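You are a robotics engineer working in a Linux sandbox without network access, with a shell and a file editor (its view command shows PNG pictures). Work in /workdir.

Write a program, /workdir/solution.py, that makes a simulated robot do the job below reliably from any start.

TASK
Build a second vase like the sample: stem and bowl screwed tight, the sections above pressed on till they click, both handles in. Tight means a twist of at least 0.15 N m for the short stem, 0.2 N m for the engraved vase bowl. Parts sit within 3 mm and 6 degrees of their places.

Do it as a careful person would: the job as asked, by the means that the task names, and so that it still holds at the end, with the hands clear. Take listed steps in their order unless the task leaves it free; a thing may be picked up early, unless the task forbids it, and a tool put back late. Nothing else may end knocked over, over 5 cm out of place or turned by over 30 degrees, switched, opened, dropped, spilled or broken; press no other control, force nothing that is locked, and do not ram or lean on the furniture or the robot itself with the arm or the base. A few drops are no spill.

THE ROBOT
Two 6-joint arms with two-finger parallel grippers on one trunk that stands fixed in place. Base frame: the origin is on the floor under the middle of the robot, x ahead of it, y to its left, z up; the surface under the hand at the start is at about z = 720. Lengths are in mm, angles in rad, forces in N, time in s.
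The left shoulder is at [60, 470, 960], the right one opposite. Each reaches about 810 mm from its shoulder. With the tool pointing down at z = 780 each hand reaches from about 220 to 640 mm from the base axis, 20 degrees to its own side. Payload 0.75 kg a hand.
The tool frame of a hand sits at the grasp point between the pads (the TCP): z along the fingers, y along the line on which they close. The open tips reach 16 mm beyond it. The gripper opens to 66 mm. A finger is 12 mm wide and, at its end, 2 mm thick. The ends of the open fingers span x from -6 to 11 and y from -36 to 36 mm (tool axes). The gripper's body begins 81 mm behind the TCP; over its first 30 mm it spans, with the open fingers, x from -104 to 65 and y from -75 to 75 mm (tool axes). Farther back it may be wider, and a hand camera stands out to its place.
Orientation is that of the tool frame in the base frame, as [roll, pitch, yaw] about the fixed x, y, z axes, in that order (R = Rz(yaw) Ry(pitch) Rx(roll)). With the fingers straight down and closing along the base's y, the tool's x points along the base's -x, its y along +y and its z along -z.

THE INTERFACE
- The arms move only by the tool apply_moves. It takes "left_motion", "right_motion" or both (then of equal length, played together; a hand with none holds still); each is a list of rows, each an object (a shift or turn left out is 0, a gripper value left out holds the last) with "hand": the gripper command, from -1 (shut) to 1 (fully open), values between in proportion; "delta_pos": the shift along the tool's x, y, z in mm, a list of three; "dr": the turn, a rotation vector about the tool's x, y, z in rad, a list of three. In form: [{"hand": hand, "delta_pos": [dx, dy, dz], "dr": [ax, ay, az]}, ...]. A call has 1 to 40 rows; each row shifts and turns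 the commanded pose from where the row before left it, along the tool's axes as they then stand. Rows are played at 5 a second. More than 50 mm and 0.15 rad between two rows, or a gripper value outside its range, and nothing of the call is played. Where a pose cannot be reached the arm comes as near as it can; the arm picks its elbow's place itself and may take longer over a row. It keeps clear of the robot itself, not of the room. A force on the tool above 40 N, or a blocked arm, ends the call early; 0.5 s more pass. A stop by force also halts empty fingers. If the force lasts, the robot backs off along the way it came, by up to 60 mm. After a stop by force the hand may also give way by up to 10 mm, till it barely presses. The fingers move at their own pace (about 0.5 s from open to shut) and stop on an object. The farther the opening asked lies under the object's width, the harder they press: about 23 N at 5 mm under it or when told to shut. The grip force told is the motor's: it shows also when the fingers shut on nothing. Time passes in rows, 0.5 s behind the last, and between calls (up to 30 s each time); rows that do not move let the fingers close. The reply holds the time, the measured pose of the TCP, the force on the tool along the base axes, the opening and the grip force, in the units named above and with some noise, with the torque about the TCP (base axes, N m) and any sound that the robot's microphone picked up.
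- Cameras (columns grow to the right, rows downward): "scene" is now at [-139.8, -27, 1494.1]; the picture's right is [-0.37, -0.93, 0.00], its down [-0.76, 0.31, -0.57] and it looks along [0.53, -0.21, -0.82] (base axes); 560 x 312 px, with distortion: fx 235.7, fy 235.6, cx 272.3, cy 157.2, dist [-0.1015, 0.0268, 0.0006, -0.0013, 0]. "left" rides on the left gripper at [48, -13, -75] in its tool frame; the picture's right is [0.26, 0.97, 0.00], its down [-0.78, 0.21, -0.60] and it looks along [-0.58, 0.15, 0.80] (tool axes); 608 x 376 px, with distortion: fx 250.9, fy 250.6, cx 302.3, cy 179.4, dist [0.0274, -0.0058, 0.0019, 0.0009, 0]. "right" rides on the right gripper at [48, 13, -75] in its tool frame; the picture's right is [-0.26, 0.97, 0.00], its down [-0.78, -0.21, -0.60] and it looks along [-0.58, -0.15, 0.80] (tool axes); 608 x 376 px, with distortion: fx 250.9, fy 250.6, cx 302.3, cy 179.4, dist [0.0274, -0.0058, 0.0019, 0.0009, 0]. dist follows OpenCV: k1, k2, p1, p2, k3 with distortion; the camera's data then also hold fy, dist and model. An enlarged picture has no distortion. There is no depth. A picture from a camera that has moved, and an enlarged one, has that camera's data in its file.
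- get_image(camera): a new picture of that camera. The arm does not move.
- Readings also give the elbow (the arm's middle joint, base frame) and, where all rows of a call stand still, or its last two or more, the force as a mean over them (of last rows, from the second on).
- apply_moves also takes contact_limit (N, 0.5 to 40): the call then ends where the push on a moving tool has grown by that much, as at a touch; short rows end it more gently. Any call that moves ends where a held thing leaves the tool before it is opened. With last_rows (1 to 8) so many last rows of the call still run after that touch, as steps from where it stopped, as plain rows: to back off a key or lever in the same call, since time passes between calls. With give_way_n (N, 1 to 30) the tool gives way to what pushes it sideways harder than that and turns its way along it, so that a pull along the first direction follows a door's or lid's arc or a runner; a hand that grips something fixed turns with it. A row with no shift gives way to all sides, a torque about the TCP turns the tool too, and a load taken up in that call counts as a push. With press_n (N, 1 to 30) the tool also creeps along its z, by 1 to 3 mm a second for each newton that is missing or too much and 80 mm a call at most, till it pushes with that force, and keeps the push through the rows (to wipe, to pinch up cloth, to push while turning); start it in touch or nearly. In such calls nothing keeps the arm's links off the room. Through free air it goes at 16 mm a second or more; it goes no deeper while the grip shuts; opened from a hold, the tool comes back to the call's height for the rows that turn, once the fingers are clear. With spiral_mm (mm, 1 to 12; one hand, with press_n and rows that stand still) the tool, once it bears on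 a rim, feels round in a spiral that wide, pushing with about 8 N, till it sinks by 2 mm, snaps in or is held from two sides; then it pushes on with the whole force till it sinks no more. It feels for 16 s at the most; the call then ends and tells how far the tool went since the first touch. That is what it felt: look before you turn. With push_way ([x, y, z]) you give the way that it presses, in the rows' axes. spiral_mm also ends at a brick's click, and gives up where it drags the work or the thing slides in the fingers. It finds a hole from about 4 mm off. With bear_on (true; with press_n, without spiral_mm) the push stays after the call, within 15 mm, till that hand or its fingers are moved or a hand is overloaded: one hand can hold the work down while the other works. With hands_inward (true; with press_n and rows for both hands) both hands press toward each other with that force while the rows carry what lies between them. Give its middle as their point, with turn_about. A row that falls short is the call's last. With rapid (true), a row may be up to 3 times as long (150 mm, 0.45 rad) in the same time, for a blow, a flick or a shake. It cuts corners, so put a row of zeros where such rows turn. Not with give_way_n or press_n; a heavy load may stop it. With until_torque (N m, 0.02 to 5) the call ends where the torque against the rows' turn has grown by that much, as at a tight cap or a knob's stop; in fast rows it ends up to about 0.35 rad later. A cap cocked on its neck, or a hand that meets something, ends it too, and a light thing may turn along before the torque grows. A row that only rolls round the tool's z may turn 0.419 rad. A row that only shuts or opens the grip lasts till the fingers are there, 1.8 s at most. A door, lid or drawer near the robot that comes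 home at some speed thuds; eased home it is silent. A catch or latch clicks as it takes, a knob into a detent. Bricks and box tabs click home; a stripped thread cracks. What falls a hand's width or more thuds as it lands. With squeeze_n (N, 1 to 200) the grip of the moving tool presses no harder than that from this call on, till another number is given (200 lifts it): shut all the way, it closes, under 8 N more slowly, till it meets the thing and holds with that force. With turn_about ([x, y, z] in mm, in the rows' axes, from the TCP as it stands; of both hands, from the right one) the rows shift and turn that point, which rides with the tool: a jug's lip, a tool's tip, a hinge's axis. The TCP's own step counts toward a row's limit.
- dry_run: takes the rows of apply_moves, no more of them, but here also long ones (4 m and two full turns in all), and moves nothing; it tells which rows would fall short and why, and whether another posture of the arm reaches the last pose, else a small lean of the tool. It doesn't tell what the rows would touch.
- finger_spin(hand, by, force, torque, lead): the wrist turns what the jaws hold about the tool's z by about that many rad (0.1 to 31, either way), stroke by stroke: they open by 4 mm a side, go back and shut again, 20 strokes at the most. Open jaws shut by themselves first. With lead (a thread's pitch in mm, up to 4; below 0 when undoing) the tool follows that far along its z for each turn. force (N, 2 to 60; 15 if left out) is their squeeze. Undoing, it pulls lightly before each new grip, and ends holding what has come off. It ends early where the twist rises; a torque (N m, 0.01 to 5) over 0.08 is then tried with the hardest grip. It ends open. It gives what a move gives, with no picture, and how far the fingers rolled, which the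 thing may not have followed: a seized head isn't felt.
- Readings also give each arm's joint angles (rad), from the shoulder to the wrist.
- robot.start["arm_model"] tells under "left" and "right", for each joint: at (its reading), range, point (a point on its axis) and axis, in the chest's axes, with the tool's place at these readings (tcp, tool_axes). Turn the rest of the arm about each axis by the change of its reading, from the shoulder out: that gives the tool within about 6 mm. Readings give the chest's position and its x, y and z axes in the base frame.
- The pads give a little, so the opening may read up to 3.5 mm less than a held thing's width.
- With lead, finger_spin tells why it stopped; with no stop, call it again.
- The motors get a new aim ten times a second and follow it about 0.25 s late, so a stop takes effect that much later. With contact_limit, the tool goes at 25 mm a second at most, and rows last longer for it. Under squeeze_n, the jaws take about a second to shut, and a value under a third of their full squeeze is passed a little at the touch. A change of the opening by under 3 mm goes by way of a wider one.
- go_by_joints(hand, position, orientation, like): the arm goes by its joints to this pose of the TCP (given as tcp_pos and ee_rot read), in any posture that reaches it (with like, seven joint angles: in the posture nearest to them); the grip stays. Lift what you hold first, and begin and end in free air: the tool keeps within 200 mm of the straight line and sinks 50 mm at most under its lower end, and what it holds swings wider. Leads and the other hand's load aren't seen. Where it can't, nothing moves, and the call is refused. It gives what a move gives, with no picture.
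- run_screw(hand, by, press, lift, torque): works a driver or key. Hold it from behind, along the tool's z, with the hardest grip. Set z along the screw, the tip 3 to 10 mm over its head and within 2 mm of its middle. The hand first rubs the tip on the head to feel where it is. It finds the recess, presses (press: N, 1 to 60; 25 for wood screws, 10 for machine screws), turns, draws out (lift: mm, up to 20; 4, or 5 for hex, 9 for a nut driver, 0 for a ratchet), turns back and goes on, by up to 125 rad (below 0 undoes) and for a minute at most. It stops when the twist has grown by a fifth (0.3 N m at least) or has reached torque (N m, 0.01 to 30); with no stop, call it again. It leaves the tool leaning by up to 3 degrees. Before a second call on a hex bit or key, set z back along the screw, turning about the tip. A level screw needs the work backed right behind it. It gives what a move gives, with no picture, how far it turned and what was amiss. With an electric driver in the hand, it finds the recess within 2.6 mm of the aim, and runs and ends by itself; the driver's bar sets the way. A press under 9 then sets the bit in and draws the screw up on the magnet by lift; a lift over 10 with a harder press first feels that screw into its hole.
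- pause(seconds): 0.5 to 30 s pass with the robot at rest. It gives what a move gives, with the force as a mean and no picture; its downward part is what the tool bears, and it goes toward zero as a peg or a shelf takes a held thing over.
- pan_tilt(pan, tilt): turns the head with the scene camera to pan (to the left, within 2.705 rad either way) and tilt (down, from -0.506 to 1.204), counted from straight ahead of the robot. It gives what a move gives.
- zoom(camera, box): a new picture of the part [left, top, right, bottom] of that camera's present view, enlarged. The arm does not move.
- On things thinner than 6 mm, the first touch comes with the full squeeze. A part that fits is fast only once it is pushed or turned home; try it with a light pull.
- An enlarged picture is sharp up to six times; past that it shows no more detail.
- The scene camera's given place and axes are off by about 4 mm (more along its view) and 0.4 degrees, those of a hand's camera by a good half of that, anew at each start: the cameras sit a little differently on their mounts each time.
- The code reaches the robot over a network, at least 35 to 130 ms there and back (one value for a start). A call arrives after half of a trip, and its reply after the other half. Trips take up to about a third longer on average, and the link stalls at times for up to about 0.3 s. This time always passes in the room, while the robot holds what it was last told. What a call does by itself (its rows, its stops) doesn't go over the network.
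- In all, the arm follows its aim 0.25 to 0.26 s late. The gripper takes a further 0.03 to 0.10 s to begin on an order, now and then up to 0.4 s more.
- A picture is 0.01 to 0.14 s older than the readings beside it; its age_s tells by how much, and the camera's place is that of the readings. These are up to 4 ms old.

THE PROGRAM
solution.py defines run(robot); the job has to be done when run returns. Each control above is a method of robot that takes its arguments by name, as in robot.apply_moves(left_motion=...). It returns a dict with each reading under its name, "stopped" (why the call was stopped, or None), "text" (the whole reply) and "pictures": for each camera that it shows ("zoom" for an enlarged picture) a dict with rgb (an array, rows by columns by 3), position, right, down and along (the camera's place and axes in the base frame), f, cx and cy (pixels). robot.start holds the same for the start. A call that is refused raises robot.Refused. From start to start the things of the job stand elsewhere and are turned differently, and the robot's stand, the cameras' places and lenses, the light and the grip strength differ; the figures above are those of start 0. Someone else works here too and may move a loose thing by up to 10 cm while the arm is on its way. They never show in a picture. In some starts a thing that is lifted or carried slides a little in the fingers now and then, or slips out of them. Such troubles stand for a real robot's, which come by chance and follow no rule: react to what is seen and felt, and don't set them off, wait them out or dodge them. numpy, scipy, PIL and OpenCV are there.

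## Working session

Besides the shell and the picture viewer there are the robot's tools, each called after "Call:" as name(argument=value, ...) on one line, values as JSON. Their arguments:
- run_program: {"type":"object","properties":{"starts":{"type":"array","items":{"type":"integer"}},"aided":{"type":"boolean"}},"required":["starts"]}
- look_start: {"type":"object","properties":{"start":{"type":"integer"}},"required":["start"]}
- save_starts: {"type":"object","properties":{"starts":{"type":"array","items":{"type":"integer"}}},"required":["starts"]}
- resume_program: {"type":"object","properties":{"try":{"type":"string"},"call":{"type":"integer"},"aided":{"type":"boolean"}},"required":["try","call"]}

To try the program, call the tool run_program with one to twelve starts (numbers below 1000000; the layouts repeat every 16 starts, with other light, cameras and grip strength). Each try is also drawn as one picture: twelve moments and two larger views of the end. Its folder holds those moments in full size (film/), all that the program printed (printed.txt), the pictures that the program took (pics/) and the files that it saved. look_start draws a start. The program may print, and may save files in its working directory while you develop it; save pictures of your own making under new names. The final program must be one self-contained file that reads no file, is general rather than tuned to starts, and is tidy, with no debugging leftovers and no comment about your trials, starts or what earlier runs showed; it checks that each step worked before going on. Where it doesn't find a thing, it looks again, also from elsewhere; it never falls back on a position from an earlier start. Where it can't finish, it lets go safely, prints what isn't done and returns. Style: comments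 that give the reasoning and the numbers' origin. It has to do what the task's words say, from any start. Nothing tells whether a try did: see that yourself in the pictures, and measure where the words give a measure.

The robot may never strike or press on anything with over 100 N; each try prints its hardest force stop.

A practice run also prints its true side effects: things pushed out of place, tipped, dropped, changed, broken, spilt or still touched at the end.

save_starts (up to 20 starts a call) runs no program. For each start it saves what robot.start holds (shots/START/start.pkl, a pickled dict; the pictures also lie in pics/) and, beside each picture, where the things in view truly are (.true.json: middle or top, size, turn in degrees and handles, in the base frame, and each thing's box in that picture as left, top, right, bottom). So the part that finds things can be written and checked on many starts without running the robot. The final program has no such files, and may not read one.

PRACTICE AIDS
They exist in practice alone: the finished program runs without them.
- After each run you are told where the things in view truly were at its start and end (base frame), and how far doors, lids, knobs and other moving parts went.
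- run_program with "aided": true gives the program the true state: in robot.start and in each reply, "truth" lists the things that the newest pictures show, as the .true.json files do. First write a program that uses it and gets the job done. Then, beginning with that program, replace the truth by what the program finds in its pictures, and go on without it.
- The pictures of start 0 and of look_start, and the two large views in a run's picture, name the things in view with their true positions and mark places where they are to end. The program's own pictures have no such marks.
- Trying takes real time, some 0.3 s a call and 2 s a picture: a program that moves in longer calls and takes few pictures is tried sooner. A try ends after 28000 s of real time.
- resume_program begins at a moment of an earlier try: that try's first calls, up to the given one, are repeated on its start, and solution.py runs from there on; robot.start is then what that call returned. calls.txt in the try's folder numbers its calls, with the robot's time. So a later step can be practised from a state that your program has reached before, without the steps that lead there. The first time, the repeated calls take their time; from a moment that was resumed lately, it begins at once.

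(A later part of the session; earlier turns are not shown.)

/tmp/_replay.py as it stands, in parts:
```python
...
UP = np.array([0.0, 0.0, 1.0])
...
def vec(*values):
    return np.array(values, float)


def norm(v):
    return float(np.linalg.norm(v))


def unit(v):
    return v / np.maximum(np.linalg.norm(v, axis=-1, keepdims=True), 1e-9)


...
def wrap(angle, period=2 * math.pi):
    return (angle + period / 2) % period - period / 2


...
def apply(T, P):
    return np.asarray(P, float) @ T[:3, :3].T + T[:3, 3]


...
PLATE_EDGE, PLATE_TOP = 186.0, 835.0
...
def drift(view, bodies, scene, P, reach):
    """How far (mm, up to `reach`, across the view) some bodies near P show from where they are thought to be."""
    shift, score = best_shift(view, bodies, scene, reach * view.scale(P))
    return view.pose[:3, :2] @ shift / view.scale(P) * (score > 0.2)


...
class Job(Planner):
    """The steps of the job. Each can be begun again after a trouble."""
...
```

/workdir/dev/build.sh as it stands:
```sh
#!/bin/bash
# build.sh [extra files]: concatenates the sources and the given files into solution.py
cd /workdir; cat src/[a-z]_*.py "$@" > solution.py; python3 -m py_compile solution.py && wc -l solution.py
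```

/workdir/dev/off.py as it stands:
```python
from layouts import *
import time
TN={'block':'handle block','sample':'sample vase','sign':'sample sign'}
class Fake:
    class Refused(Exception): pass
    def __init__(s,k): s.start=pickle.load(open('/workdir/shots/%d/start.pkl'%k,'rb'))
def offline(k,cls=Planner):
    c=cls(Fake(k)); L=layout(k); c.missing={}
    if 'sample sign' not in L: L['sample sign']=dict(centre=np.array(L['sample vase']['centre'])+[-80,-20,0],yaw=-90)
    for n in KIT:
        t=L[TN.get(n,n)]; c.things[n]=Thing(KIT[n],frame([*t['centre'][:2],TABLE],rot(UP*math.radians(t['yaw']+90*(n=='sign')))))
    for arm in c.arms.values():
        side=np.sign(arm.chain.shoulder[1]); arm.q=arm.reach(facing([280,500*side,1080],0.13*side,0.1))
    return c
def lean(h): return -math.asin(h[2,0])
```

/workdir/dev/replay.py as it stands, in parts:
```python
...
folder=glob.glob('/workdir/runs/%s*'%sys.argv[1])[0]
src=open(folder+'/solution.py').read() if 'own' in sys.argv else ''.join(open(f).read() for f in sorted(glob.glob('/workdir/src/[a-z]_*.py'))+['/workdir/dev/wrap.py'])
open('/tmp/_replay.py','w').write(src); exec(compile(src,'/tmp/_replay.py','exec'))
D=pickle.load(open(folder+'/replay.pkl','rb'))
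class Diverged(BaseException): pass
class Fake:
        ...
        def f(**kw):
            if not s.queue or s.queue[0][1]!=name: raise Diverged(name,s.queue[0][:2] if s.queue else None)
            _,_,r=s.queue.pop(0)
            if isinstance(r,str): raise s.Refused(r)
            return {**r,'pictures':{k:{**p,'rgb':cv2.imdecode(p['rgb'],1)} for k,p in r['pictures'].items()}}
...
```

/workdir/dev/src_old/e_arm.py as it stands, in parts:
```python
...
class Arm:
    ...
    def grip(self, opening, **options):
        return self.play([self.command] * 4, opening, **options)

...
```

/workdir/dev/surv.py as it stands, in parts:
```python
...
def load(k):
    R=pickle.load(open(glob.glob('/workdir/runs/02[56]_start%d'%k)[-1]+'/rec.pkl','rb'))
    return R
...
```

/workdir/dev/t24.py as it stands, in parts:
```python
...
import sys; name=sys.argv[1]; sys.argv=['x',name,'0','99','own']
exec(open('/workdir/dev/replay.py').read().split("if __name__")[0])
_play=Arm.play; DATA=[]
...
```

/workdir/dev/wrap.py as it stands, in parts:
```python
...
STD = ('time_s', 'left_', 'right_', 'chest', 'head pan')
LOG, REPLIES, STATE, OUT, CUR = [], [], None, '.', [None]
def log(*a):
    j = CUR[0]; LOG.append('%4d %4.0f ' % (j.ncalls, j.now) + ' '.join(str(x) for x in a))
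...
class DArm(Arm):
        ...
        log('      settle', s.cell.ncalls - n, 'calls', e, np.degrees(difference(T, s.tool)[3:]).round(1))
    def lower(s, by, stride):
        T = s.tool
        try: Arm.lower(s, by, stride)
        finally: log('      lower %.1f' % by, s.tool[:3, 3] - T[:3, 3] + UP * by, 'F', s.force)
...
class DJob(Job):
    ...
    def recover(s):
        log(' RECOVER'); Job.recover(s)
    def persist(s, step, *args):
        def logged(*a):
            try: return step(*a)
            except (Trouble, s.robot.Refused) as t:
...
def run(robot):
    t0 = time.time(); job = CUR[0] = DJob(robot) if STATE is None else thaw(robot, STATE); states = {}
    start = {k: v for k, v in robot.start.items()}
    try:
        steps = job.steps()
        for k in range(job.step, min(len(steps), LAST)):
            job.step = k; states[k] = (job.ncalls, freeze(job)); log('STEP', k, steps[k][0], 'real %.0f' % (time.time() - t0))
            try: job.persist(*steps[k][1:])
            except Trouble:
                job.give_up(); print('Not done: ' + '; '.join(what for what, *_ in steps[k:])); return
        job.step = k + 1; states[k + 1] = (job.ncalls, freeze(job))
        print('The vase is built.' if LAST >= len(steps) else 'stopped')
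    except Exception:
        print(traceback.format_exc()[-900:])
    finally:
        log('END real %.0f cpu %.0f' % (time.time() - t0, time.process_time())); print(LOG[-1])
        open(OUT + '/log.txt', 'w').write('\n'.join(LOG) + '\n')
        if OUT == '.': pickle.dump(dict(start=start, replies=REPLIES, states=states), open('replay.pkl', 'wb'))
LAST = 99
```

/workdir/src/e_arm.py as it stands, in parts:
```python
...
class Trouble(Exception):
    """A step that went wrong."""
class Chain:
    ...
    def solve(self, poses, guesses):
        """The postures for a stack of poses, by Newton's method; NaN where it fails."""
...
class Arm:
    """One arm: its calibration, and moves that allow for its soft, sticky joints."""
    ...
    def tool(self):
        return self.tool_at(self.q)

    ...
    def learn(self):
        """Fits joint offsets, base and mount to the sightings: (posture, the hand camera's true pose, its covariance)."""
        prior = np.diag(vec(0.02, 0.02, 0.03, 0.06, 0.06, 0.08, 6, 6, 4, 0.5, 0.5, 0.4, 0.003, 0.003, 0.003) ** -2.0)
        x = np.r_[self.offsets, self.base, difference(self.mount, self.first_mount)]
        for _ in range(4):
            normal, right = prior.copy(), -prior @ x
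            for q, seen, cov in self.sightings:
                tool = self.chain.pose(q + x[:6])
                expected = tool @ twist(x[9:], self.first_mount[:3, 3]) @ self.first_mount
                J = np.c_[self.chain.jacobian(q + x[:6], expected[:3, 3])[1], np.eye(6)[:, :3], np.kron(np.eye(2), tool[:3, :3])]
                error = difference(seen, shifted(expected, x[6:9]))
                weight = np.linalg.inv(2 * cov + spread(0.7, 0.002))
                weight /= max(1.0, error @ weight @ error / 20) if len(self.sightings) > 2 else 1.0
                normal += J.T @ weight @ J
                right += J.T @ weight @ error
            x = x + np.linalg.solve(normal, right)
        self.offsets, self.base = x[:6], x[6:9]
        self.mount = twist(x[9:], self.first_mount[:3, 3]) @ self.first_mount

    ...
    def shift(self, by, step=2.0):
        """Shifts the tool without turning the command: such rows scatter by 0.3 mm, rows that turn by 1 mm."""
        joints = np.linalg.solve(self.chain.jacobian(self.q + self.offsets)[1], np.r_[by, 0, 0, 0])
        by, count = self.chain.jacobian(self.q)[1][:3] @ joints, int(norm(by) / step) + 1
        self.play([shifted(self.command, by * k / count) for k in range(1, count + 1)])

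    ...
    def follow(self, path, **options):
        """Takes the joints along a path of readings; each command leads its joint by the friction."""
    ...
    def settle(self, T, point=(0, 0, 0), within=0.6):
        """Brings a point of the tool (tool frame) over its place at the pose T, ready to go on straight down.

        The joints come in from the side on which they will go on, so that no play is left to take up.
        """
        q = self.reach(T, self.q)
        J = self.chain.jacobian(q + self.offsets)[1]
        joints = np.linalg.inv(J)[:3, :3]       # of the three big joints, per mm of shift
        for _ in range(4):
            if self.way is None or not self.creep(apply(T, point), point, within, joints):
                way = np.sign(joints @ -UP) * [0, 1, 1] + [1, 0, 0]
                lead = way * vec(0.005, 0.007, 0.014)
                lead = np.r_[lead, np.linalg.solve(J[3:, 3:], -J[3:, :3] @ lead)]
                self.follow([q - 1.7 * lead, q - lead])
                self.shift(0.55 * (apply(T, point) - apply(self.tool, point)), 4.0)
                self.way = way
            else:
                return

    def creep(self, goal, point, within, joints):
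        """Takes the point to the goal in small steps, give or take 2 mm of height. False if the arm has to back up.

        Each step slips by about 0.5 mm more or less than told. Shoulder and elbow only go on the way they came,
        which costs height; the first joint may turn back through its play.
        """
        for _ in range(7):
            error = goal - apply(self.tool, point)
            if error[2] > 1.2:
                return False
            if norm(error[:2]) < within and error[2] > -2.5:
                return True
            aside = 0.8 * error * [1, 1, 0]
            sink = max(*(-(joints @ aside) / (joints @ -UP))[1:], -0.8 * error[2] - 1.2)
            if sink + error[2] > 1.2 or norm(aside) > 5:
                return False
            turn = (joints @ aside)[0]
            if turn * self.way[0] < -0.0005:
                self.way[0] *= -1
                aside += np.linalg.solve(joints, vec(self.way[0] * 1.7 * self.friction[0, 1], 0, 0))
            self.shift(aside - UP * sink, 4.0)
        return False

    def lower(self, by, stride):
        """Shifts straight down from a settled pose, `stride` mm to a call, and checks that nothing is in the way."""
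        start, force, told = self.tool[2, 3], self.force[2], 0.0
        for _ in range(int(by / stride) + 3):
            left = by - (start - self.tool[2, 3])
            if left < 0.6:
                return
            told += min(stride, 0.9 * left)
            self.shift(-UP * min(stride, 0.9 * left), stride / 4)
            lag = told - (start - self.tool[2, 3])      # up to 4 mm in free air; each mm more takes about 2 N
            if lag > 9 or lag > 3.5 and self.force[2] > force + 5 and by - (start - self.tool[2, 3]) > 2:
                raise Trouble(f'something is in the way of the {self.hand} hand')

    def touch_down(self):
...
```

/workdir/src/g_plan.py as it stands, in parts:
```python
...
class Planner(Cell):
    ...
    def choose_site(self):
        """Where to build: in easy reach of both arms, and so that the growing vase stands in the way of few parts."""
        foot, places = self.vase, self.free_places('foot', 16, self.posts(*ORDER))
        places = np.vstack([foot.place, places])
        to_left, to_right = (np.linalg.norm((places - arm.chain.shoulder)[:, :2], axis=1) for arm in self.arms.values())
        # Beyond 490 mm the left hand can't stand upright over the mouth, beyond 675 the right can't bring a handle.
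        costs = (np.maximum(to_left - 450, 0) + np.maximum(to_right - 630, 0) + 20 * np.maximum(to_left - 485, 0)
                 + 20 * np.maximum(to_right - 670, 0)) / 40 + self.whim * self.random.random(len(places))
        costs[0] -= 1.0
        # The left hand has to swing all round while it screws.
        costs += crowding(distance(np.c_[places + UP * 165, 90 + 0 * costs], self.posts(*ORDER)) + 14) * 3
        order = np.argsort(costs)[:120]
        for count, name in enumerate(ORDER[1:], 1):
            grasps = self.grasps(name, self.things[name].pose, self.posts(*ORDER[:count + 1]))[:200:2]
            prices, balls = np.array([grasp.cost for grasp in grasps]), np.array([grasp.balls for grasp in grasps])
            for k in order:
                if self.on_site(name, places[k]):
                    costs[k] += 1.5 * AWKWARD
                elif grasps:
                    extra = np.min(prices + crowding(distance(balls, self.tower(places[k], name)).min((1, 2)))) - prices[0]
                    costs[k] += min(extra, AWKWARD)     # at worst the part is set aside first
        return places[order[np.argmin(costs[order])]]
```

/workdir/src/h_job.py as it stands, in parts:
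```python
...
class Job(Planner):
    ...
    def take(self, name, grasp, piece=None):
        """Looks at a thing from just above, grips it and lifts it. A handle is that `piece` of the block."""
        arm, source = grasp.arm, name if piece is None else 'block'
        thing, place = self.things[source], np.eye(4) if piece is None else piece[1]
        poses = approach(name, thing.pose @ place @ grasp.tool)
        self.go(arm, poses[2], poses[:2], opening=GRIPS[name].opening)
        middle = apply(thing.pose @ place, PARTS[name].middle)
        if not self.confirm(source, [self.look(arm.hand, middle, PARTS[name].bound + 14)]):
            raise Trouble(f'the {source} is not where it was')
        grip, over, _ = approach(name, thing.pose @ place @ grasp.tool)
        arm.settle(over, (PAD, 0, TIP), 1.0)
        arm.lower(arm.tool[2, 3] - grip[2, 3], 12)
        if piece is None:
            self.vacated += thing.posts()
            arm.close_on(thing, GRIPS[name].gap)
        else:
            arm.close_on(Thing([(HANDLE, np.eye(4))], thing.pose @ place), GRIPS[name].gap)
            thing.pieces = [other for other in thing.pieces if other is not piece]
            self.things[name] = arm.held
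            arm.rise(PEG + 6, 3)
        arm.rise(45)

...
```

```bash
cd /workdir; python3 - <<'E'
import re
def sub(f,a,b):
    s=open(f).read(); assert s.count(a)==1,(f,a,s.count(a)); open(f,'w').write(s.replace(a,b))
sub('src/e_arm.py','''        for _ in range(4):
            if self.way is None or not self.creep(apply(T, point), point, within, joints):
                way = np.sign(joints @ -UP) * [0, 1, 1] + [1, 0, 0]
                lead = way * vec(0.005, 0.007, 0.014)
                lead = np.r_[lead, np.linalg.solve(J[3:, 3:], -J[3:, :3] @ lead)]
                self.follow([q - 1.7 * lead, q - lead])
                self.shift(0.55 * (apply(T, point) - apply(self.tool, point)), 4.0)
                self.way = way
            else:
                return
''','''        way = np.sign(joints @ -UP) * [0, 1, 1] + [1, 0, 0]
        if self.way is not None and self.creep(apply(T, point), point, within, joints):
            return
        for size in (1.0, 1.5, 2.1, 2.1):       # a longer run-up leaves more room to steer
            lead = way * vec(0.005, 0.007 * size, 0.014 * size)
            lead = np.r_[lead, np.linalg.solve(J[3:, 3:], -J[3:, :3] @ lead)]
            self.follow([q - (1 + 0.7 / size) * lead, q - lead])
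            self.way = way.copy()
            if self.creep(apply(T, point), point, within, joints):
                return
''')
sub('src/e_arm.py','''        for _ in range(7):
            error = goal - apply(self.tool, point)
            if error[2] > 1.2:
                return False
            if norm(error[:2]) < within and error[2] > -2.5:
                return True
            aside = 0.8 * error * [1, 1, 0]
            sink = max(*(-(joints @ aside) / (joints @ -UP))[1:], -0.8 * error[2] - 1.2)
            if sink + error[2] > 1.2 or norm(aside) > 5:
                return False
''','''        for _ in range(10):
            error = goal - apply(self.tool, point)
            if error[2] > 1.2:
                return False
            if norm(error[:2]) < within and error[2] > -2.5:
                return True
            part = 0.8 if norm(error) < 4 else 0.55
            aside = part * error * [1, 1, 0]
            sink = max(*(-(joints @ aside) / (joints @ -UP))[1:], -part * error[2] - 1.2 * (part == 0.8))
            if sink + error[2] > 1.2 or norm(aside) > 6:
                return False
''')
sub('src/e_arm.py','''    def lower(self, by, stride):
        """Shifts straight down from a settled pose, `stride` mm to a call, and checks that nothing is in the way."""
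        start, force, told = self.tool[2, 3], self.force[2], 0.0
        for _ in range(int(by / stride) + 3):
            left = by - (start - self.tool[2, 3])
            if left < 0.6:
                return
            told += min(stride, 0.9 * left)
            self.shift(-UP * min(stride, 0.9 * left), stride / 4)
            lag = told - (start - self.tool[2, 3])      # up to 4 mm in free air; each mm more takes about 2 N
            if lag > 9 or lag > 3.5 and self.force[2] > force + 5 and by - (start - self.tool[2, 3]) > 2:
                raise Trouble(f'something is in the way of the {self.hand} hand')
''','''    def lower(self, by, stride, steer=0.0):
        """Shifts straight down from a settled pose, `stride` mm to a call, and checks that nothing is in the way.

        steer: the slope with which it may make up for a sideways drift.
        """
        start, force, told = self.tool[:3, 3], self.force[2], 0.0
        for _ in range(int(by / stride) + 3):
            gone = start - self.tool[:3, 3]
            step, aside = min(stride, 0.9 * (by - gone[2])), 0.8 * gone * [1, 1, 0]
            if step < 0.55:
                return
            told += step
            self.shift(unit(aside) * min(norm(aside), steer * step) - UP * step, stride / 4)
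            sunk = start[2] - self.tool[2, 3]       # it lags by up to 4 mm in free air; each mm more takes about 2 N
            if told - sunk > 9 or told - sunk > 3.5 and self.force[2] > force + 5 and by - sunk > 2:
                raise Trouble(f'something is in the way of the {self.hand} hand')
''')
sub('src/h_job.py','arm.lower(arm.tool[2, 3] - grip[2, 3], 12)','arm.lower(arm.tool[2, 3] - grip[2, 3], 10, steer=0.2)')
sub('src/g_plan.py','''        costs[0] -= 1.0
''','''        costs += np.maximum(PLATE_EDGE + 115 - places[:, 0], 0) / 25      # the vase wanders, and the table ends near the plate
        costs[0] -= 1.0
''')
sub('dev/wrap.py','''    def lower(s, by, stride):
        T = s.tool
        try: Arm.lower(s, by, stride)''','''    def lower(s, by, stride, **k):
        T = s.tool
        try: Arm.lower(s, by, stride, **k)''')
sub('dev/wrap.py',"LOG, REPLIES, STATE, OUT, CUR = [], [], None, '.', [None]","""LOG, STATE, OUT, CUR = [], None, '.', [None]
class REPLIES:
    def append(x):
        if OUT == '.':
            with open('replay.stream', 'ab') as f: pickle.dump(x, f)""")
sub('dev/wrap.py',"pickle.dump(dict(start=start, replies=REPLIES, states=states), open('replay.pkl', 'wb'))","pickle.dump(dict(start=start, states=states), open('replay.pkl', 'wb'))")
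sub('dev/replay.py',"class Diverged","""if 'replies' not in D:
    D['replies']=[]
    with open(folder+'/replay.stream','rb') as f:
        while f.peek(1): D['replies'].append(pickle.load(f))
class Diverged""")
E
sed -n '/def settle/,/def lower/p' src/e_arm.py; ls -la runs/028_start0/replay.pkl; ls runs/028_start0/pics | wc -l
```

```text
    def settle(self, T, point=(0, 0, 0), within=0.6):
        """Brings a point of the tool (tool frame) over its place at the pose T, ready to go on straight down.

        The joints come in from the side on which they will go on, so that no play is left to take up.
        """
        q = self.reach(T, self.q)
        J = self.chain.jacobian(q + self.offsets)[1]
        joints = np.linalg.inv(J)[:3, :3]       # of the three big joints, per mm of shift
        way = np.sign(joints @ -UP) * [0, 1, 1] + [1, 0, 0]
        if self.way is not None and self.creep(apply(T, point), point, within, joints):
            return
        for size in (1.0, 1.5, 2.1, 2.1):       # a longer run-up leaves more room to steer
            lead = way * vec(0.005, 0.007 * size, 0.014 * size)
            lead = np.r_[lead, np.linalg.solve(J[3:, 3:], -J[3:, :3] @ lead)]
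            self.follow([q - (1 + 0.7 / size) * lead, q - lead])
            self.way = way.copy()
            if self.creep(apply(T, point), point, within, joints):
                return

    def creep(self, goal, point, within, joints):
        """Takes the point to the goal in small steps, give or take 2 mm of height. False if the arm has to back up.

        Each step slips by about 0.5 mm more or less than told. Shoulder and elbow only go on the way they came,
        which costs height; the first joint may turn back through its play.
        """
        for _ in range(10):
            error = goal - apply(self.tool, point)
            if error[2] > 1.2:
                return False
            if norm(error[:2]) < within and error[2] > -2.5:
                return True
            part = 0.8 if norm(error) < 4 else 0.55
            aside = part * error * [1, 1, 0]
            sink = max(*(-(joints @ aside) / (joints @ -UP))[1:], -part * error[2] - 1.2 * (part == 0.8))
            if sink + error[2] > 1.2 or norm(aside) > 6:
                return False
            turn = (joints @ aside)[0]
            if turn * self.way[0] < -0.0005:
                self.way[0] *= -1
                aside += np.linalg.solve(joints, vec(self.way[0] * 1.7 * self.friction[0, 1], 0, 0))
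            self.shift(aside - UP * sink, 4.0)
        return False

    def lower(self, by, stride, steer=0.0):
-rw-r--r-- 1 agent agent 55153136 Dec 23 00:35 runs/028_start0/replay.pkl
358
```

```bash
cd /workdir; python3 - <<'E'
def sub(f,a,b):
    s=open(f).read(); assert s.count(a)==1,(f,a,s.count(a)); open(f,'w').write(s.replace(a,b))
sub('dev/wrap.py',"log(' RECOVER'); Job.recover(s)","""log(' RECOVER')
        try: Job.recover(s)
        finally:
            for n in s.missing: log('   truth of missing', n, {k: v for k, v in s.true.get(n, {}).items() if k != 'box'})""")
E
cd dev; export OMP_NUM_THREADS=1 OPENBLAS_NUM_THREADS=1; cat layouts.py | head -8; cd ..; dev/build.sh; cd dev; (python3 dry.py 1 2 3 4 > /tmp/d1.txt &  python3 dry.py 9 10 11 13 > /tmp/d2.txt; wait); cat /tmp/d1.txt /tmp/d2.txt; cd ..; dev/build.sh dev/wrap.py
```

```text
from lib import *
def layout(k):
    out={}; 
    for f in sorted(glob.glob('/workdir/shots/%d/pics/*.true.json'%k)):
        d=json.load(open(f)); d=d if isinstance(d,list) else d.get('things',d)
        for t in d:
            n=NAMES.get(t['name'],t['name'])
            if n=='scroll handle': continue
2022 solution.py
1 foot:l0.60/1.8 >[390 116] nec >[490 216] bead:r0.60/4.4 >[375 -67] bea (w240,0.44) ste (w240,0.44) (w270,0.44) bowl:r0.60/1.8 (w240,0.44) band:l-0.00/0.9 sho col nec knop:r0.72/2.3 mouth:l0.72/2.0 handle:r0.52/0.7 turn3.1 handle:r0.52/1.7 | 20s cpu, 362 calls 3311 rows
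2 ban >[481 124] foot:l0.30/0.7 >[352  91] bead:r0.30/1.1 (w270,0.44) ste (w240,0.44) (w270,0.44) bowl:r0.30/1.2 (w270,0.44) (w270,0.44) ban sho collar:l0.30/2.3 nec kno mou handle:r0.52/0.4 turn3.1 handle:r0.52/0.4 | 19s cpu, 347 calls 2932 rows
3 bea >[440 192] foot:l-0.00/0.0 >[299  86] bea (w270,0.44) ste bowl:r0.15/0.8 (w270,0.44) (w270,0.44) ban sho col nec kno mou handle:r0.52/0.4 turn3.1 handle:r0.42/0.4 | 17s cpu, 342 calls 2613 rows
4 foot:r0.45/1.0 >[375 104] nec >[355 300] bead:r0.45/1.4 (w240,0.56) ste (w240,0.44) (w270,0.44) bowl:r0.45/0.9 (w240,0.44) ban shoulder:l0.45/1.5 col nec knop:r0.60/1.9 mou handle:r0.52/0.7 turn3.1 handle:r0.42/0.9 | 19s cpu, 351 calls 3080 rows
9 ste >[361 233] col >[495 127] foot:r0.45/1.0 >[368 108] kno >[543 187] bea (w240,0.44) ste (w270,0.44) bowl:r0.60/3.4 >[448  56] bow ban sho col nec kno mou handle:r0.52/0.6 turn3.1 handle:r0.52/0.7 | 19s cpu, 387 calls 3058 rows
10 foot:l-0.00/0.0 >[389 110] col >[353 249] bead:l-0.40/1.5 (w240,0.44) ste (w240,0.44) (w270,0.44) bow (w240,0.44) ban sho col neck:l-0.20/1.0 kno mou handle:r0.52/0.7 turn3.1 handle:r0.52/0.8 | 22s cpu, 348 calls 2923 rows
11 ban >[492 343] foot:l0.15/0.3 >[339 106] bead:r0.15/1.5 >[433  -5] bea (w240,0.44) ste (w270,0.44) bow (w240,0.44) (w270,0.44) ban sho col nec knop:r0.60/1.9 mou block:r-0.00/1.7 >[387  -2] handle:r0.52/0.4 !![put in the first handle: the right arm finds no way go<take<take] handle:r0.52/0.4 turn3.1 handle:r0.52/0.4 block:r-0.00/1.7 >[ 447 -158] | 25s cpu, 388 calls 3319 rows
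13 ban >[425 161] foot:r0.15/0.3 >[317  68] bea (w240,0.44) stem:r0.15/0.3 (w240,0.44) (w270,0.44) bowl:r0.15/0.4 (w270,0.44) (w270,0.44) ban sho col nec kno mou handle:r0.52/0.8 turn3.1 handle:r0.52/0.8 | 19s cpu, 351 calls 3117 rows
2188 solution.py
```

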